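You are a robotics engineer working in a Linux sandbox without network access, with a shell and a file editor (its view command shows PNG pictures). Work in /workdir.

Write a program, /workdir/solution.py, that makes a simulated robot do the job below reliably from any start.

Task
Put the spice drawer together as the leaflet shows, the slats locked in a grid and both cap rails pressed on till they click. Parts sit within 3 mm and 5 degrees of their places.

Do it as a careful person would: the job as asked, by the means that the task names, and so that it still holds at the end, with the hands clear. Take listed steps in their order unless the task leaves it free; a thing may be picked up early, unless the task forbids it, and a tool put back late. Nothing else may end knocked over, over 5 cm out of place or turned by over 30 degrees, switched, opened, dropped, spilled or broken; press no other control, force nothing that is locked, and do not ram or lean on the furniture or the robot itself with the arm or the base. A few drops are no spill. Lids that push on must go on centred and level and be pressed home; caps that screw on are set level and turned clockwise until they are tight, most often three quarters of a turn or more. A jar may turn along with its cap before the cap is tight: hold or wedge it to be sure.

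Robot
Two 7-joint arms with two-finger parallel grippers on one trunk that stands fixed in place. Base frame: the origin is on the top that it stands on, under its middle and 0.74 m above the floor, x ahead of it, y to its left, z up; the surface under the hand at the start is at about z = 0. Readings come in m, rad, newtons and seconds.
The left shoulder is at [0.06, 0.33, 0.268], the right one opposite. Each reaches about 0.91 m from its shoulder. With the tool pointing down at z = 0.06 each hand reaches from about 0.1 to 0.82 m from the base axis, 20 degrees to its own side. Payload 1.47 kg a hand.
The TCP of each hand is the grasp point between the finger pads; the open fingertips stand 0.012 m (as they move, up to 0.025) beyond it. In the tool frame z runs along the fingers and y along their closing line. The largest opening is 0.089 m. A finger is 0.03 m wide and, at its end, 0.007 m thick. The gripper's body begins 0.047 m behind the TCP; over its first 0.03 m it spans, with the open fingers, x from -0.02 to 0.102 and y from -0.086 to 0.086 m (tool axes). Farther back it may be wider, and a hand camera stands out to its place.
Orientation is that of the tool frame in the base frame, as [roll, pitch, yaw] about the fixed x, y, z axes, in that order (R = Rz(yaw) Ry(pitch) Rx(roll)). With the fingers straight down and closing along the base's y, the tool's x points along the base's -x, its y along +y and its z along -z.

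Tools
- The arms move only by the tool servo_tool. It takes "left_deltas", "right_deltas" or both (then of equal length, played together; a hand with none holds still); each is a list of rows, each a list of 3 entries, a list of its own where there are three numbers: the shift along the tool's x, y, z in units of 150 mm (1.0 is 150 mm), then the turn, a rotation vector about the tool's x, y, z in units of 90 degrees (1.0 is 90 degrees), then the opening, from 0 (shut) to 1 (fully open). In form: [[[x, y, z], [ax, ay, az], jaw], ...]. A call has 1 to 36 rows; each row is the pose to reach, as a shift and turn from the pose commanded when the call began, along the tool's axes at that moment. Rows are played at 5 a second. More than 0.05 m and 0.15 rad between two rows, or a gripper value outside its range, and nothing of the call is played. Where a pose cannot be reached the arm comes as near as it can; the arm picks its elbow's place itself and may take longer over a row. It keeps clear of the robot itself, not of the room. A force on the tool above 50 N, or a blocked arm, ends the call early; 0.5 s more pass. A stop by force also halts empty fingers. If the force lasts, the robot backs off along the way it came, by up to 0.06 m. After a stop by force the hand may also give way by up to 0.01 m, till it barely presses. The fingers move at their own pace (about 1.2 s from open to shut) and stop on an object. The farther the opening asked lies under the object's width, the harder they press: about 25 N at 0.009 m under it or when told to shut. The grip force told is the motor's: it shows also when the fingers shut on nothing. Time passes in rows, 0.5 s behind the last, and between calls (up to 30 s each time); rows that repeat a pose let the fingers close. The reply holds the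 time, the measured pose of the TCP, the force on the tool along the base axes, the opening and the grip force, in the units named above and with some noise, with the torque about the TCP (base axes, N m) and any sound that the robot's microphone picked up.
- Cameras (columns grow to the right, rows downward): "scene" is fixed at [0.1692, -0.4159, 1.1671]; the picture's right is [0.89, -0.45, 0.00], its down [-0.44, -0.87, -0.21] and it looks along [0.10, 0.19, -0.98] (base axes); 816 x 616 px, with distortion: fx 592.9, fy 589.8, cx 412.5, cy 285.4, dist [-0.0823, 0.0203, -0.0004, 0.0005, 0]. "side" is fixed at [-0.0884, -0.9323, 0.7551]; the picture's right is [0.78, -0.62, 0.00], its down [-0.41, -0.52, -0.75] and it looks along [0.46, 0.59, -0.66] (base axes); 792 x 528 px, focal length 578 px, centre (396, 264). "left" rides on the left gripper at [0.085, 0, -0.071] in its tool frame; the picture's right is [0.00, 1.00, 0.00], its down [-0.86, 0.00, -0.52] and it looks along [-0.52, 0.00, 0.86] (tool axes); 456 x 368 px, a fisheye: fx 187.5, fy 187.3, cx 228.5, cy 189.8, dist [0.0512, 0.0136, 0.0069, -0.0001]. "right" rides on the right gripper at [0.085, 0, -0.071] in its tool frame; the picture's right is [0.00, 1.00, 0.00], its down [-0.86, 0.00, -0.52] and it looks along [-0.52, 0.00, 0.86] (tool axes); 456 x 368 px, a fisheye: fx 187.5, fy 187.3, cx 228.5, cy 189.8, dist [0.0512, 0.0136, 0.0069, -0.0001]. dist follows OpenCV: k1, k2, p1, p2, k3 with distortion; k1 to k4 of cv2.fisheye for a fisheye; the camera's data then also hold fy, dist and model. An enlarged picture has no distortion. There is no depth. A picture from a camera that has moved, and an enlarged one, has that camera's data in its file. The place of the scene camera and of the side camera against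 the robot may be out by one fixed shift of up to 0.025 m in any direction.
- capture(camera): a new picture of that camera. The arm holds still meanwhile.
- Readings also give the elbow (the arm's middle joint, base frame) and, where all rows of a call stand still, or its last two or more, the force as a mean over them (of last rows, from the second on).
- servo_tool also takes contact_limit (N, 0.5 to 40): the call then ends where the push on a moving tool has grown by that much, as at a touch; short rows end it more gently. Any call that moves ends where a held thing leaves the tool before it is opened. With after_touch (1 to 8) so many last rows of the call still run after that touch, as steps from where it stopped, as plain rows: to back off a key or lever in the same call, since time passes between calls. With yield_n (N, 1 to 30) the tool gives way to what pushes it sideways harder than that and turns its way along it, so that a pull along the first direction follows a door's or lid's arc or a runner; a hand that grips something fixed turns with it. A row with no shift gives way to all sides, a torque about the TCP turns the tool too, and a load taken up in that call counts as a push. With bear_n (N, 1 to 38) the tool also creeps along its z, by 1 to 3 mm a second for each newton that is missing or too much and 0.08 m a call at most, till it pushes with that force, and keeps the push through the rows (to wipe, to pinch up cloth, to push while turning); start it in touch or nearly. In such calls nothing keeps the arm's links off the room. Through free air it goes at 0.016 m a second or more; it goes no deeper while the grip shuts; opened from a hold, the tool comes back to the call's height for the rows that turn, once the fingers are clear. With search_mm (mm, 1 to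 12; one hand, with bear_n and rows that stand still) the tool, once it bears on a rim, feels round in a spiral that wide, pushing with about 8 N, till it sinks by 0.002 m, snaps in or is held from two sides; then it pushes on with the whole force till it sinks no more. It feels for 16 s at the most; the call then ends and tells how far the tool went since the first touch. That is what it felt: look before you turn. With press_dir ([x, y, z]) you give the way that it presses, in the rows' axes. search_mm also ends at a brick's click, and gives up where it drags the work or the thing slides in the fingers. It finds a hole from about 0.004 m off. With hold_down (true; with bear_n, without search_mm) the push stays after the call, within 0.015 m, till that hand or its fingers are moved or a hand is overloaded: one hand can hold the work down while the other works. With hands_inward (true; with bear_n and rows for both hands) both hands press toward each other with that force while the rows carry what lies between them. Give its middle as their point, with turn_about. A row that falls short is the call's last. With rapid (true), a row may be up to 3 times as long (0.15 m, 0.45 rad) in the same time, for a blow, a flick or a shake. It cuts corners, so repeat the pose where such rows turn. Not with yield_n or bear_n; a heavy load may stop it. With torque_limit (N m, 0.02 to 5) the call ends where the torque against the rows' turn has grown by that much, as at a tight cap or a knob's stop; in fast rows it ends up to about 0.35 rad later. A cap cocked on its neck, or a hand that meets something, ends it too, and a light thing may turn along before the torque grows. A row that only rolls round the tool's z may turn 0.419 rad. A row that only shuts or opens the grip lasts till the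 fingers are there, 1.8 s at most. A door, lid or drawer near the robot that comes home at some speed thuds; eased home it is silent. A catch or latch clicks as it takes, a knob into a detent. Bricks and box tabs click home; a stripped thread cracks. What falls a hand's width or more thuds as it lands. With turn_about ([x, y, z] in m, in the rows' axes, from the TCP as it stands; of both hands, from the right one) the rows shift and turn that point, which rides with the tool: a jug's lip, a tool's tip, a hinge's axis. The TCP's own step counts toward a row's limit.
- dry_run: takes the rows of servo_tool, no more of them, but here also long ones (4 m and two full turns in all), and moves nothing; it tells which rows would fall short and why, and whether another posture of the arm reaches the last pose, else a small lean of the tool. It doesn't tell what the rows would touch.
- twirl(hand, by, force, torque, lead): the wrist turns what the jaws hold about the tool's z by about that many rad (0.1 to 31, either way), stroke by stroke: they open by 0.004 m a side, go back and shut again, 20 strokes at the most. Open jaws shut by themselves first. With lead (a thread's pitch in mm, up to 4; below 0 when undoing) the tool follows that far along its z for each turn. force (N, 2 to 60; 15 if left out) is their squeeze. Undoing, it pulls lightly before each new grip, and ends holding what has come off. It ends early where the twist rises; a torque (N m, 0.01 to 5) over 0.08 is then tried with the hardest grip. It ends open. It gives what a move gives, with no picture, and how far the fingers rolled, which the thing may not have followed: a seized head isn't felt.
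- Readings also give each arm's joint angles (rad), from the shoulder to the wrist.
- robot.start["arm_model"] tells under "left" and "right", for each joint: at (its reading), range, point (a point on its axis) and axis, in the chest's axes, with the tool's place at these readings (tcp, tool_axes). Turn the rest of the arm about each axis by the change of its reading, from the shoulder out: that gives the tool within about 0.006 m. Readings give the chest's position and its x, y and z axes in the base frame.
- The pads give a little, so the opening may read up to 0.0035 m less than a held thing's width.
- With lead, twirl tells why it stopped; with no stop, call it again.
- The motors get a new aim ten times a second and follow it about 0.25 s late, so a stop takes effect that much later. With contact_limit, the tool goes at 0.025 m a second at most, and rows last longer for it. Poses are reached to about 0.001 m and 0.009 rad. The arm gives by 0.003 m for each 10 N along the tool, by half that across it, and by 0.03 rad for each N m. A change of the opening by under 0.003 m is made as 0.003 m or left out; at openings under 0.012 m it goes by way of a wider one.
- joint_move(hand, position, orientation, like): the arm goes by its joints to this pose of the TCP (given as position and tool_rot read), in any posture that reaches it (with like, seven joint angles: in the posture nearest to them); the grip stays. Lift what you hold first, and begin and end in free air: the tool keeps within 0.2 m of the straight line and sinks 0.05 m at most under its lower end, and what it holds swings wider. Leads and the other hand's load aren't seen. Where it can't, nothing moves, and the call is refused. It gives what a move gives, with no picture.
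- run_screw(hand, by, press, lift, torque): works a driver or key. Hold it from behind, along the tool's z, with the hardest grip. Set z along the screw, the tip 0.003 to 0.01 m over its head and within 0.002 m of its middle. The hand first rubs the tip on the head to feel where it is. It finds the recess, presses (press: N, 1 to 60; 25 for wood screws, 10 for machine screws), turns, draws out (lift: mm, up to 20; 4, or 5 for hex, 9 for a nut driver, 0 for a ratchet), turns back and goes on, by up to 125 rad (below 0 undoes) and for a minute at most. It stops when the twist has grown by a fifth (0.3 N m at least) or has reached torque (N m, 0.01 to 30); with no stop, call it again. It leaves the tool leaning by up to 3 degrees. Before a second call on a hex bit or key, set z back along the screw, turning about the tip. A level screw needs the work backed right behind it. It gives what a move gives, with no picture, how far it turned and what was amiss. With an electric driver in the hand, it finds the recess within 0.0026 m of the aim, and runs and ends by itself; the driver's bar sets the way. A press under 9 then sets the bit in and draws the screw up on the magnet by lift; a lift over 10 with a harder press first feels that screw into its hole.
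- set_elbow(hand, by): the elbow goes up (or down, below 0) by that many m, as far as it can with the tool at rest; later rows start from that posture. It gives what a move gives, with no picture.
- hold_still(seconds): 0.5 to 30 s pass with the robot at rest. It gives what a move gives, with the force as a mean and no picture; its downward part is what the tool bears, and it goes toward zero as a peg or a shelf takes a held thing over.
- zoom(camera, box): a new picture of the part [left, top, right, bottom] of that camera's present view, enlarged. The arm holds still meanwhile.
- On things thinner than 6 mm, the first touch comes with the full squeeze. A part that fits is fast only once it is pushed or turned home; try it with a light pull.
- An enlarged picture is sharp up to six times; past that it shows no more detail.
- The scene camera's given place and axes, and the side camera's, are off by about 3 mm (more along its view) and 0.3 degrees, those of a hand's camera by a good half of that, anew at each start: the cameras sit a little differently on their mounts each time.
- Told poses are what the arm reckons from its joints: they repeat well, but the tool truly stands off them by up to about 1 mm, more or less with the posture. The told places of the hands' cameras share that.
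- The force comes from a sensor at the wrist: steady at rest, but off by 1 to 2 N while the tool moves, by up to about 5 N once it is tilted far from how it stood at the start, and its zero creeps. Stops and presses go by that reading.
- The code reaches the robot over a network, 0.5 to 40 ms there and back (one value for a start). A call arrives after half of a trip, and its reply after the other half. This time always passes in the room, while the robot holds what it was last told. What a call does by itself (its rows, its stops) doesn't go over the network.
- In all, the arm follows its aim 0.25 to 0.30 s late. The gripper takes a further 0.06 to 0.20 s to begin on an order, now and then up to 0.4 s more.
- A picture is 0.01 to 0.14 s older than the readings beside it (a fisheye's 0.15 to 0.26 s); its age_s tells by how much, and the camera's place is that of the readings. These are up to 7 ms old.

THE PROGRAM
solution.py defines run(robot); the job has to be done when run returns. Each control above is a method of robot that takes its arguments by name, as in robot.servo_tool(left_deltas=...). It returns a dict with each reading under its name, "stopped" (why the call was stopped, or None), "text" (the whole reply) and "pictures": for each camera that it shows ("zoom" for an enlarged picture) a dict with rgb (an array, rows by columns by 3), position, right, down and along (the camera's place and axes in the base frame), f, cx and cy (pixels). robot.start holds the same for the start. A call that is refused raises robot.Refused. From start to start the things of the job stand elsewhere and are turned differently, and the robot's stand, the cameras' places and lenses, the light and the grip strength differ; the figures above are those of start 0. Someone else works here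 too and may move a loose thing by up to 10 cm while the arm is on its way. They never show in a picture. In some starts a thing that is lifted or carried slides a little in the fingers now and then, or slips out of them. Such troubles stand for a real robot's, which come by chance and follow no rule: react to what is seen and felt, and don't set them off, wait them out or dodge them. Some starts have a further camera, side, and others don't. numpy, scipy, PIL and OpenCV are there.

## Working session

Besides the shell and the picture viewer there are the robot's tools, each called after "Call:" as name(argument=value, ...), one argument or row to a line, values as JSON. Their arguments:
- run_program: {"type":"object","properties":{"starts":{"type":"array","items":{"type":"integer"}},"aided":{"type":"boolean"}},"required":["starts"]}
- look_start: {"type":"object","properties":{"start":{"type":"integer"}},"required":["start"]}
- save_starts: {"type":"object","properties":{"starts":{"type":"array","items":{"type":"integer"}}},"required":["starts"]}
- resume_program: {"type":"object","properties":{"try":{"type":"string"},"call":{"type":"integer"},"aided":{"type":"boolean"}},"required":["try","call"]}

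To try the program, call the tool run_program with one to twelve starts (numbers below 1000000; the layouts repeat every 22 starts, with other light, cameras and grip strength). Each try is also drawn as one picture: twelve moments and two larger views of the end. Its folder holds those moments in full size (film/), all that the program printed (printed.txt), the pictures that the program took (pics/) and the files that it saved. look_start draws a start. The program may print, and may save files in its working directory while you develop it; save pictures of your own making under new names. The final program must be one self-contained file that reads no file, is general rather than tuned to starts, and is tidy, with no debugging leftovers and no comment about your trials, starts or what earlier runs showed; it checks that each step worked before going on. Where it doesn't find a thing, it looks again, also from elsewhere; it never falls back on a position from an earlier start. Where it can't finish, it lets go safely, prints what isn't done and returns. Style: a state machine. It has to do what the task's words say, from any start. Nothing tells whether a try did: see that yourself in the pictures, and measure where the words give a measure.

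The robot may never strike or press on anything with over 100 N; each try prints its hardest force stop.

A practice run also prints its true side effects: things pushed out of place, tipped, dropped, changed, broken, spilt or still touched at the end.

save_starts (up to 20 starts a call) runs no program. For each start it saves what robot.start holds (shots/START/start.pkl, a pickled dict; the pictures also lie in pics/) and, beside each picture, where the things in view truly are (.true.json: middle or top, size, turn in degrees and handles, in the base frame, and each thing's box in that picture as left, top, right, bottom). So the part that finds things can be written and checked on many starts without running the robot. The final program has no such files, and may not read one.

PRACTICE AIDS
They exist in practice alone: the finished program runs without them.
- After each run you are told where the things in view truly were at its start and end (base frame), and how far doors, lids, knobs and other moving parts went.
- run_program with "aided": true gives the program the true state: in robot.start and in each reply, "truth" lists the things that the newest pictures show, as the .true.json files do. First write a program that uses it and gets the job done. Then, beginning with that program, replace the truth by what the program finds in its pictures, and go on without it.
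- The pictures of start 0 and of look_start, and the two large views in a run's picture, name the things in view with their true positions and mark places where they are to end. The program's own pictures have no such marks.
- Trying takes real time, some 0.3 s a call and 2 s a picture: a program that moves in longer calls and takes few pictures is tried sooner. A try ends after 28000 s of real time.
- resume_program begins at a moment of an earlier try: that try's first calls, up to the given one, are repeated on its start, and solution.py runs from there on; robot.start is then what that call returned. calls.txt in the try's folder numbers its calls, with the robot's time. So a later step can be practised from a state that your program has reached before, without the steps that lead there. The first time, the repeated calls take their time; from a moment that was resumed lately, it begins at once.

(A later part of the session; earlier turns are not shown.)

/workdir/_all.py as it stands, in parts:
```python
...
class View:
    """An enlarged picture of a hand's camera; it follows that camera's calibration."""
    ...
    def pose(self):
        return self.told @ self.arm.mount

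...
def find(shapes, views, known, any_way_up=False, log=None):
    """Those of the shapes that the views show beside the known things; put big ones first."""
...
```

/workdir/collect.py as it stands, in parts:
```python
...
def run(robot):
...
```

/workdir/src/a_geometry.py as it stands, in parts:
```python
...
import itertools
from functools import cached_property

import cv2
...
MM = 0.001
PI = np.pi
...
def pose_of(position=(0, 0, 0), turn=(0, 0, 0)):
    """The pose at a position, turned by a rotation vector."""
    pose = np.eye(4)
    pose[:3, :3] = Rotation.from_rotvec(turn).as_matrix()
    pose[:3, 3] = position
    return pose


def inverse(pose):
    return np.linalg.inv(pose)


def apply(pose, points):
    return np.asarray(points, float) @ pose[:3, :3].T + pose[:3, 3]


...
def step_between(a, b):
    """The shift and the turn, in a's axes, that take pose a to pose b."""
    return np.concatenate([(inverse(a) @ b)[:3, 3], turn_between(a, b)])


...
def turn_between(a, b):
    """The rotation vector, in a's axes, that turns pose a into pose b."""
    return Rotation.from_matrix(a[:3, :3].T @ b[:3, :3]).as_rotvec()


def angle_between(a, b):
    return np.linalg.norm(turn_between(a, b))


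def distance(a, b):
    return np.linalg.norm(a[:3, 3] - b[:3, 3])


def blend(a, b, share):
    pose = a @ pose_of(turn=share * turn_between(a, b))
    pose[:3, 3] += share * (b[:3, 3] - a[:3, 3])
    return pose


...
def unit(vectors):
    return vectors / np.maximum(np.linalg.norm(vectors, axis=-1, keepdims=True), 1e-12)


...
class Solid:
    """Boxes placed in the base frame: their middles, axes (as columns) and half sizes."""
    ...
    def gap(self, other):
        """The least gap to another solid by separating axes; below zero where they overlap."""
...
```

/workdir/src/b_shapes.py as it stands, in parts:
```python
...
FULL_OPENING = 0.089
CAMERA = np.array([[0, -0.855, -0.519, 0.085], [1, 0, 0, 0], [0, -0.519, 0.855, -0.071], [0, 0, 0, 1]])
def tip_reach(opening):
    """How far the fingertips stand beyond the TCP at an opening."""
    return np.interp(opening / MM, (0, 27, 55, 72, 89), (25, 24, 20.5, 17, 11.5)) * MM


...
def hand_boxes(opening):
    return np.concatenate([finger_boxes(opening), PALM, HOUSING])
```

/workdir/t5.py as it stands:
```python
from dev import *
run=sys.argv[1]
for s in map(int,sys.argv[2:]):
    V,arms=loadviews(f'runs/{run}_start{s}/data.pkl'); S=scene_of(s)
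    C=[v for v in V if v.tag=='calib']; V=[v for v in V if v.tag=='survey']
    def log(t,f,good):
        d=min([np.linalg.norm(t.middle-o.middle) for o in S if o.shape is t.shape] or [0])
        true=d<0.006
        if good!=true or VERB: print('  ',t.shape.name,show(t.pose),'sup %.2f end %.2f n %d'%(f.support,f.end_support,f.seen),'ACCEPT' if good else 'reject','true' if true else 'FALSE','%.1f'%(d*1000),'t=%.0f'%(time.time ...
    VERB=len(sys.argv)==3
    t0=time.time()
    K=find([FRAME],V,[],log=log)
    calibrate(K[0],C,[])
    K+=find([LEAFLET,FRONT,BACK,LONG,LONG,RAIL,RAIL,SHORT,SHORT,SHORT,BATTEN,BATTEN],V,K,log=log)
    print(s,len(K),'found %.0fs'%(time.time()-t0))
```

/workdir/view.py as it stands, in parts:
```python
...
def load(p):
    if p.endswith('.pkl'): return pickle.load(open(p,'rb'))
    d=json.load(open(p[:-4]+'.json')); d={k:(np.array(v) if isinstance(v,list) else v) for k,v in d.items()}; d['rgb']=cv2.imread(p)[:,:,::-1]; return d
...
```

```bash
cd /workdir
grep -h -o "\[['\"].*" runs/00[678]_start0/printed.txt | sort | uniq -c | sort -rn | cut -c1-420 | head -12; grep -h -i "snap" -r runs/*/printed.txt | cut -c1-500 | head -4; head -5 runs/008_start0/calls.txt | cut -c1-200; python kin.py | tail -25 | cut -c1-120
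```

```text
      3 ["stopped in row 11 (right hand): the force on the tool changed by as much as was asked; the commanded pose now lies on the row's line, as far along as the tool got"]
      1 ['stopped in row 5 (right hand): the held thing left the tool; the commanded pose is now the measured one']
      1 ['heard: thud', 'stopped in row 7 (left hand): the held thing left the tool; the commanded pose is now the measured one']
      1 ['heard: snap']
      1 ["stopped in row 6 (right hand): the force on the tool changed by as much as was asked; the commanded pose now lies on the row's line, as far along as the tool got"]
      1 ["stopped in row 17 (left hand): the force on the tool changed by as much as was asked; the commanded pose now lies on the row's line, as far along as the tool got"]
      1 ["stopped in row 12 (left hand): the force on the tool changed by as much as was asked; the commanded pose now lies on the row's line, as far along as the tool got"]
      1 ["stopped in row 11 (left hand): the force on the tool changed by as much as was asked; the commanded pose now lies on the row's line, as far along as the tool got"]
      1 ["stopped in row 10 (left hand): the force on the tool changed by as much as was asked; the commanded pose now lies on the row's line, as far along as the tool got"]
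      1 ["run"](Robot())
in left p [ 0.3151 -0.0423  0.107 ] rot [3.136e+00 0.000e+00 2.000e-03] w 0.0179 F [-3.4  6.7 17.6] T [ 0.21  0.04 -0.03] q [ 0.171  0.166  0.806  2.281 -0.171  0.749  1.098]  ['heard: snap']
1 5.5 s servo_tool
2 10.8 s servo_tool
3 12.4 s servo_tool
4 13.7 s servo_tool
5 14.9 s servo_tool
[0.2, -0.18, 0.08] [ 0.82  -0.777  0.     3.132 -0.     0.787  2.391] 0.0
[0.315, -0.32, 0.08] [ 0.039 -0.486 -0.     2.974 -0.     0.654  1.61 ] 0.0
[0.26, -0.33, 0.08] [ 0.    -0.815 -0.     3.148 -0.     0.809  1.571] 0.0
[0.2, -0.18, 0.1] [ 0.82  -0.856  0.     3.1   -0.     0.898  2.391] 0.0
[0.315, -0.32, 0.1] [ 0.039 -0.56  -0.     2.95  -0.     0.752  1.61 ] 0.0
[0.26, -0.33, 0.1] [ 0.    -0.894 -0.     3.115 -0.     0.92   1.571] 0.0
[0.2, -0.18, 0.13] [ 0.82  -0.938  0.     3.041 -0.     1.039  2.391] 0.0
[0.315, -0.32, 0.13] [ 0.039 -0.649 -0.     2.904 -0.     0.887  1.61 ] 0.0
[0.26, -0.33, 0.13] [ 0.    -0.974 -0.     3.054 -0.     1.061  1.571] 0.0
[0.2, -0.18, 0.16] [ 0.82  -0.987  0.     2.971 -0.     1.158  2.391] 0.0
[0.315, -0.32, 0.16] [ 0.039 -0.712 -0.     2.846 -0.     1.008  1.61 ] 0.0
[0.26, -0.33, 0.16] [ 0.    -1.019 -0.     2.983 -0.     1.178  1.571] 0.0
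[0.2, -0.18, 0.19] [ 0.82  -1.012  0.     2.894 -0.     1.26   2.391] 0.0
[0.315, -0.32, 0.19] [ 0.039 -0.755 -0.     2.78  -0.     1.117  1.61 ] 0.0
[0.26, -0.33, 0.19] [ 0.    -1.041 -0.     2.904 -0.     1.278  1.571] 0.0
[0.2, -0.18, 0.22] [ 0.82  -1.019  0.     2.811 -0.     1.349  2.391] 0.0
[0.315, -0.32, 0.22] [ 0.039 -0.781 -0.     2.706 -0.     1.216  1.61 ] 0.0
[0.26, -0.33, 0.22] [ 0.    -1.045 -0.     2.82  -0.     1.366  1.571] 0.0
[0.2, -0.18, 0.26] [ 0.82  -1.008  0.     2.693 -0.     1.457  2.391] 0.0
[0.315, -0.32, 0.26] [ 0.039 -0.793 -0.     2.598 -0.     1.336  1.61 ] 0.0
[0.26, -0.33, 0.26] [ 0.    -1.032 -0.     2.701 -0.     1.472  1.571] 0.0
L [0.33, -0.48, 0.1] [ 1.249  1.315  0.001  0.4   -0.001  1.216  1.249] 0.103
L [0.33, -0.385, 0.06] [ 1.21   1.344  0.001  0.4   -0.001  1.332  1.21 ] 0.0312
L [0.315, -0.32, 0.1] [1.197 0.986 0.    0.92  0.    1.236 1.197] 0.0
L [0.2, -0.18, 0.1] [1.303 0.352 0.    1.974 0.    0.816 1.303] 0.0
```

```bash
cd /workdir && cat > src/e_arm.py <<'EOF'


# ---------------------------------------------------------------- the arms

HAND_DOWN = np.diag([-1.0, 1.0, -1.0, 1.0])
REACH = (0.185, 0.78)
GIVE = np.array([0.15 * MM, 0.15 * MM, 0.3 * MM, 0.03, 0.03, 0.03])


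class Dropped(Exception):
    """The held part has left the fingers."""


class Blocked(Exception):
    """A move through free air has ended before its goal."""


def hand_pose(position, yaw):
    """The tool pointing down; at yaw 0 its camera is on the side of the base's -x."""
    return pose_of(position, (0, 0, yaw)) @ HAND_DOWN


def backed(pose, length):
    """A tool's pose drawn back along its fingers."""
    return pose @ pose_of((0, 0, -length))


def line(start, goal, step):
    count = int(np.ceil(max(distance(start, goal) / step, angle_between(start, goal) / 0.13, 1)))
    return [blend(start, goal, (k + 1) / count) for k in range(count)]


class Arm:
    """One arm: its last readings, the pose it was last sent to (aim), its load and its camera."""

    def __init__(self, robot, name):
        self.robot, self.name = robot, name
        self.shoulder = np.array(robot.start["arm_model"][name]["point"][0][:2])
        self.side = np.sign(self.shoulder[1])
        self.mount, self.held, self.hold, self.snaps = np.eye(4), None, None, 0
        self.read(robot.start)
        self.aim, self.opening = self.pose, FULL_OPENING

    @property
    def hand(self):
        return Obstacle(self.pose, hand_boxes(self.width))

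    @property
    def home(self):
        return hand_pose((0.28, self.shoulder[1] + 0.23 * self.side, 0.33), PI)

    def read(self, reply):
        self.pose = pose_of(reply[self.name + "_position"])
        self.pose[:3, :3] = Rotation.from_euler("xyz", reply[self.name + "_tool_rot"]).as_matrix()
        self.width = reply[self.name + "_grip_width"]
        self.load = np.concatenate([reply[self.name + "_contact_force"], reply[self.name + "_torque"]])
        self.stopped = reply.get("stopped") or ""
        self.snaps += any(text.startswith("heard") and "snap" in text
                          for text in reply.get("text", "").splitlines())
        if self.held:
            self.held.pose = self.pose @ self.hold
            if self.width < 3 * MM or "left the tool" in self.stopped:
                self.held, self.aim = None, self.pose if self.stopped else self.aim
                raise Dropped

    def rows(self, path):
        steps = [step_between(self.aim, pose) for pose in path]
        return {self.name + "_deltas": [[(step[:3] / 0.15).tolist(), (step[3:] / (PI / 2)).tolist(),
                                         float(self.opening / FULL_OPENING)] for step in steps]}

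    def play(self, path, **options):
        """Goes through the poses of a path; tells whether the tool got to its end."""
        for first in range(0, len(path), 36):
            piece, start = path[first:first + 36], self.aim
            reply = self.robot.servo_tool(**self.rows(piece), **options)
            self.aim = piece[-1]
            self.read(reply)
            if "on the row's line" in reply["text"]:
                self.aim = min(line(start, piece[-1], 0.2 * MM), key=lambda pose: distance(pose, self.pose))
                return False
            if (self.stopped or angle_between(self.pose, self.aim) > 0.06
                    or distance(self.pose, self.aim) > 0.005 + 0.0004 * np.linalg.norm(self.load[:3])):
                self.aim = self.pose
                return False
        return True

    def go(self, path):
        if not self.play(path + path[-1:] * 2):
            raise Blocked

    def glide(self, goal, step=0.025):
        self.go(line(self.aim, goal, step))

    def feel(self, goal, force):
        """Goes slowly towards a goal; tells whether it met something on the way."""
        return not self.play(line(self.aim, goal, 0.004) + [goal] * 2, contact_limit=force)

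    def grip(self, opening):
        self.opening = opening
        self.play([self.aim])
        self.play([self.aim] * 3)

    def take(self, thing, hold):
        self.held, self.hold = thing, hold
        thing.pose = self.pose @ hold

    def let_go(self, opening):
        self.held = None
        self.grip(opening)

    def give_way(self, load):
        """The aim, moved level and turned by as much as a load bends the arm."""
        move = np.where(np.abs(load) > (1, 1, np.inf, 0.08, np.inf, 0.08), GIVE * load, 0)
        self.aim, start = self.aim, self.aim
        return pose_of(start[:3, 3] + move[:3], (0, 0, move[5])) @ pose_of(-start[:3, 3]) @ start

    def bearing(self, position):
        offset = position[:2] - self.shoulder
        return np.arctan2(offset[1], offset[0])

    def split(self, pose):
        """A pose as the wrist's turn (0 to 2 pi, with its stops at both ends), yaw and lean."""
        _, _, z, w = Rotation.from_matrix((pose @ HAND_DOWN)[:3, :3]).as_quat()
        bearing = self.bearing(pose[:3, 3])
        wrist = (2 * np.arctan2(z, w) - bearing) % (2 * PI)
        return wrist, bearing + wrist, turn_between(hand_pose((0, 0, 0), bearing + wrist), pose)

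    def may_reach(self, pose):
        return (REACH[0] < np.linalg.norm(pose[:2, 3] - self.shoulder) < REACH[1]
                and abs(self.split(pose)[0] - PI) < PI - 0.3)

    def sweep(self, start, goal, step=0.035):
        """A path that turns the way the wrist allows and stays off the arm's own foot."""
        (_, yaw_a, lean_a), (_, yaw_b, lean_b) = self.split(start), self.split(goal)
        turn = abs(yaw_b - yaw_a) + np.linalg.norm(lean_b - lean_a)
        count = int(np.ceil(max(1.15 * distance(start, goal) / step, turn / 0.13, 1)))
        nearest = min(0.22, *[np.linalg.norm(pose[:2, 3] - self.shoulder) for pose in (start, goal)])
        path = []
        for share in np.arange(1, count + 1) / count:
            position = start[:3, 3] + share * (goal[:3, 3] - start[:3, 3])
            offset = position[:2] - self.shoulder
            position[:2] = self.shoulder + unit(offset) * max(np.linalg.norm(offset), nearest)
            path.append(hand_pose(position, yaw_a + share * (yaw_b - yaw_a))
                        @ pose_of(turn=lean_a + share * (lean_b - lean_a)))
        return path

    def can_reach(self, poses):
        """Whether the arm can go through these poses in turn, by a dry run."""
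        path = [step for start, goal in zip([self.aim] + poses, poses)
                for step in self.sweep(start, goal)[::-6][::-1]]
        try:
            return "every row is in reach" in self.robot.dry_run(**self.rows(path[-36:]))["text"]
        except self.robot.Refused:
            return False

    def straighten(self):
        """Brings the elbow back over the line from the shoulder to the tool."""
        bearing, wrist = self.bearing(self.aim[:3, 3]), self.split(self.aim)[0]
        like = np.array([-self.side * bearing, -0.4, 0, 2.2, 0, 1.2, self.side * (wrist - PI)])
        try:
            self.read(self.robot.joint_move(
                hand=self.name, position=self.aim[:3, 3].tolist(), like=like.tolist(),
                orientation=Rotation.from_matrix(self.aim[:3, :3]).as_euler("xyz").tolist()))
        except self.robot.Refused:
            return
        if self.stopped:
            self.aim = self.pose

    def settle(self, goal, points):
        """Corrects the aim till points that ride with the tool stand where they do at the goal."""
        for _ in range(6):
            miss = (apply(self.pose, points) - apply(goal, points)) * (1, 1, 0)
            if np.linalg.norm(miss, axis=1).max() < 0.45 * MM:
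                return
            twist = turn_between(self.pose, goal)[2]
            self.go([pose_of(-0.8 * miss.mean(axis=0)) @ self.aim @ pose_of(turn=(0, 0, 0.5 * twist))])

    def look(self, points, margin=0.012):
        """An enlarged picture that holds the points, as far as the camera sees them."""
        local = apply(inverse(self.pose @ CAMERA), points)
        off_axis = np.arctan2(np.linalg.norm(local[:, :2], axis=1), local[:, 2])
        lens = self.robot.start["pictures"][self.name]
        radius = off_axis * np.polyval([*lens["dist"][::-1], 1], np.minimum(off_axis, 1.2) ** 2)
        pixels = (lens["cx"], lens["cy"]) + lens["f"] * radius[:, None] * unit(local[:, :2])
        size = np.array(lens["rgb"].shape[1::-1])
        pixels = np.clip(pixels, (0.14 * size[0], 0), (0.86 * size[0], 0.8 * size[1]))
        pad = lens["f"] * margin / np.linalg.norm(local, axis=1).min()
        low, high = pixels.min(axis=0) - pad, pixels.max(axis=0) + pad
        half = np.clip((high - low) / 2, 38, size / 2)
        middle = np.clip((low + high) / 2, half, size - half)
        window = np.concatenate([middle - half, middle + half]).astype(int)
        reply = self.robot.zoom(camera=self.name, box=window.tolist())
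        self.read(reply)
        return View(reply["pictures"]["zoom"], self)
EOF
cat > src/f_grasps.py <<'EOF'


# ---------------------------------------------------------------- grasps

class Grasp(NamedTuple):
    """The tool's pose in a part's axes. quarter counts right angles round the part's length from
    the grasp that comes from its top; along is the distance from its middle."""
    pose: np.ndarray
    width: float
    opening: float
    quarter: int
    along: float
    cost: float

    def clears(self, pose, solid):
        """Whether the hand keeps off a solid, open and shut, when the part is at this pose."""
        tool = pose @ self.pose
        return (Solid((backed(tool, 2 * MM), hand_boxes(self.opening))).gap(solid) > 2 * MM
                and Solid((tool, hand_boxes(self.width))).gap(solid) > 0.7 * MM)


def grasps_of(shape, quarter):
    """The grasps of a shape from one side, the best first."""
    turn, grasps = pose_of(turn=(quarter * PI / 2, 0, 0)), []
    for rank, handle in enumerate(shape.handles):
        low, high = np.sort(apply(inverse(turn), handle), axis=0)
        width, reach = high[1] - low[1], max(high[0] - 14 * MM, 0)
        bites = [bite * MM for bite in (26, 17, 11.5, 8, 4.7) if bite * MM < high[2] - low[2] + 0.008]
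        for yaw, along, (shallow, bite), (narrow, spare) in itertools.product(
                (0, PI), np.arange(-(reach // 0.005), reach // 0.005 + 1) * 0.005,
                enumerate(bites[:3]), enumerate((24 * MM, 12 * MM, 6 * MM))):
            if width + spare > FULL_OPENING:
                continue
            towards_camera = along * np.cos(yaw + PI)
            off = abs(towards_camera - shape.lead) if quarter == 0 else abs(abs(along) - 0.07) / 2
            position = along, (low[1] + high[1]) / 2, high[2] - bite + tip_reach(width)
            grasps.append(Grasp(turn @ hand_pose(position, yaw), width, width + spare, quarter, along,
                                off / 0.02 + 0.8 * shallow + 0.5 * narrow + 2 * rank))
    return sorted(grasps, key=lambda grasp: grasp.cost)
EOF
python - <<'EOF'
p='/workdir/src/a_geometry.py'; s=open(p).read()
s=s.replace("from functools import cached_property\n","from enum import Enum, auto\nfrom functools import cached_property\nfrom typing import NamedTuple\n")
s+='''

class Obstacle(NamedTuple):
    """Boxes that take room and hide things, but that are not looked for."""
    pose: np.ndarray
    boxes: np.ndarray
    shape = None

    @property
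    def placed(self):
        return self.pose, self.boxes
'''
open(p,'w').write(s)
EOF
grep -n "class Shape" -A22 src/a_geometry.py | head -30
```

```text
136:class Shape:
137-    """A rigid shape made of boxes, with points along its edges.
138-
139-    x runs along its length, z up from its foot. core is the box that is gripped and whose
140-    long edges anchor a search; bulk holds boxes that take room but show no useful edges.
141-    """
142-
143-    def __init__(self, name, boxes, core, bulk=(), spacing=4, roll=0.0):
144-        self.name, self.core, self.roll = name, core, roll
145-        self.boxes = np.array(list(boxes) + list(bulk))
146-        self.low, self.high = self.boxes[:, 0].min(axis=0), self.boxes[:, 1].max(axis=0)
147-        self.middle = (self.low + self.high) / 2
148-        self.corners = np.array([corner for low, high in self.boxes
149-                                 for corner in itertools.product(*zip(low, high))])
150-        found = [self._edge(low, high, axis, sides, spacing * MM)
151-                 for low, high in boxes for axis in range(3)
152-                 for sides in itertools.product((-1, 1), repeat=2)]
153-        self.points, self.tangents, self.outward, self.convex = map(np.concatenate, zip(*found))
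154-        self.edge_length = len(self.points) * spacing * MM
155-
156-    def _edge(self, low, high, axis, sides, spacing):
157-        """Points on one edge of a box, where the shape as a whole has a corner."""
158-        length = high[axis] - low[axis]
```

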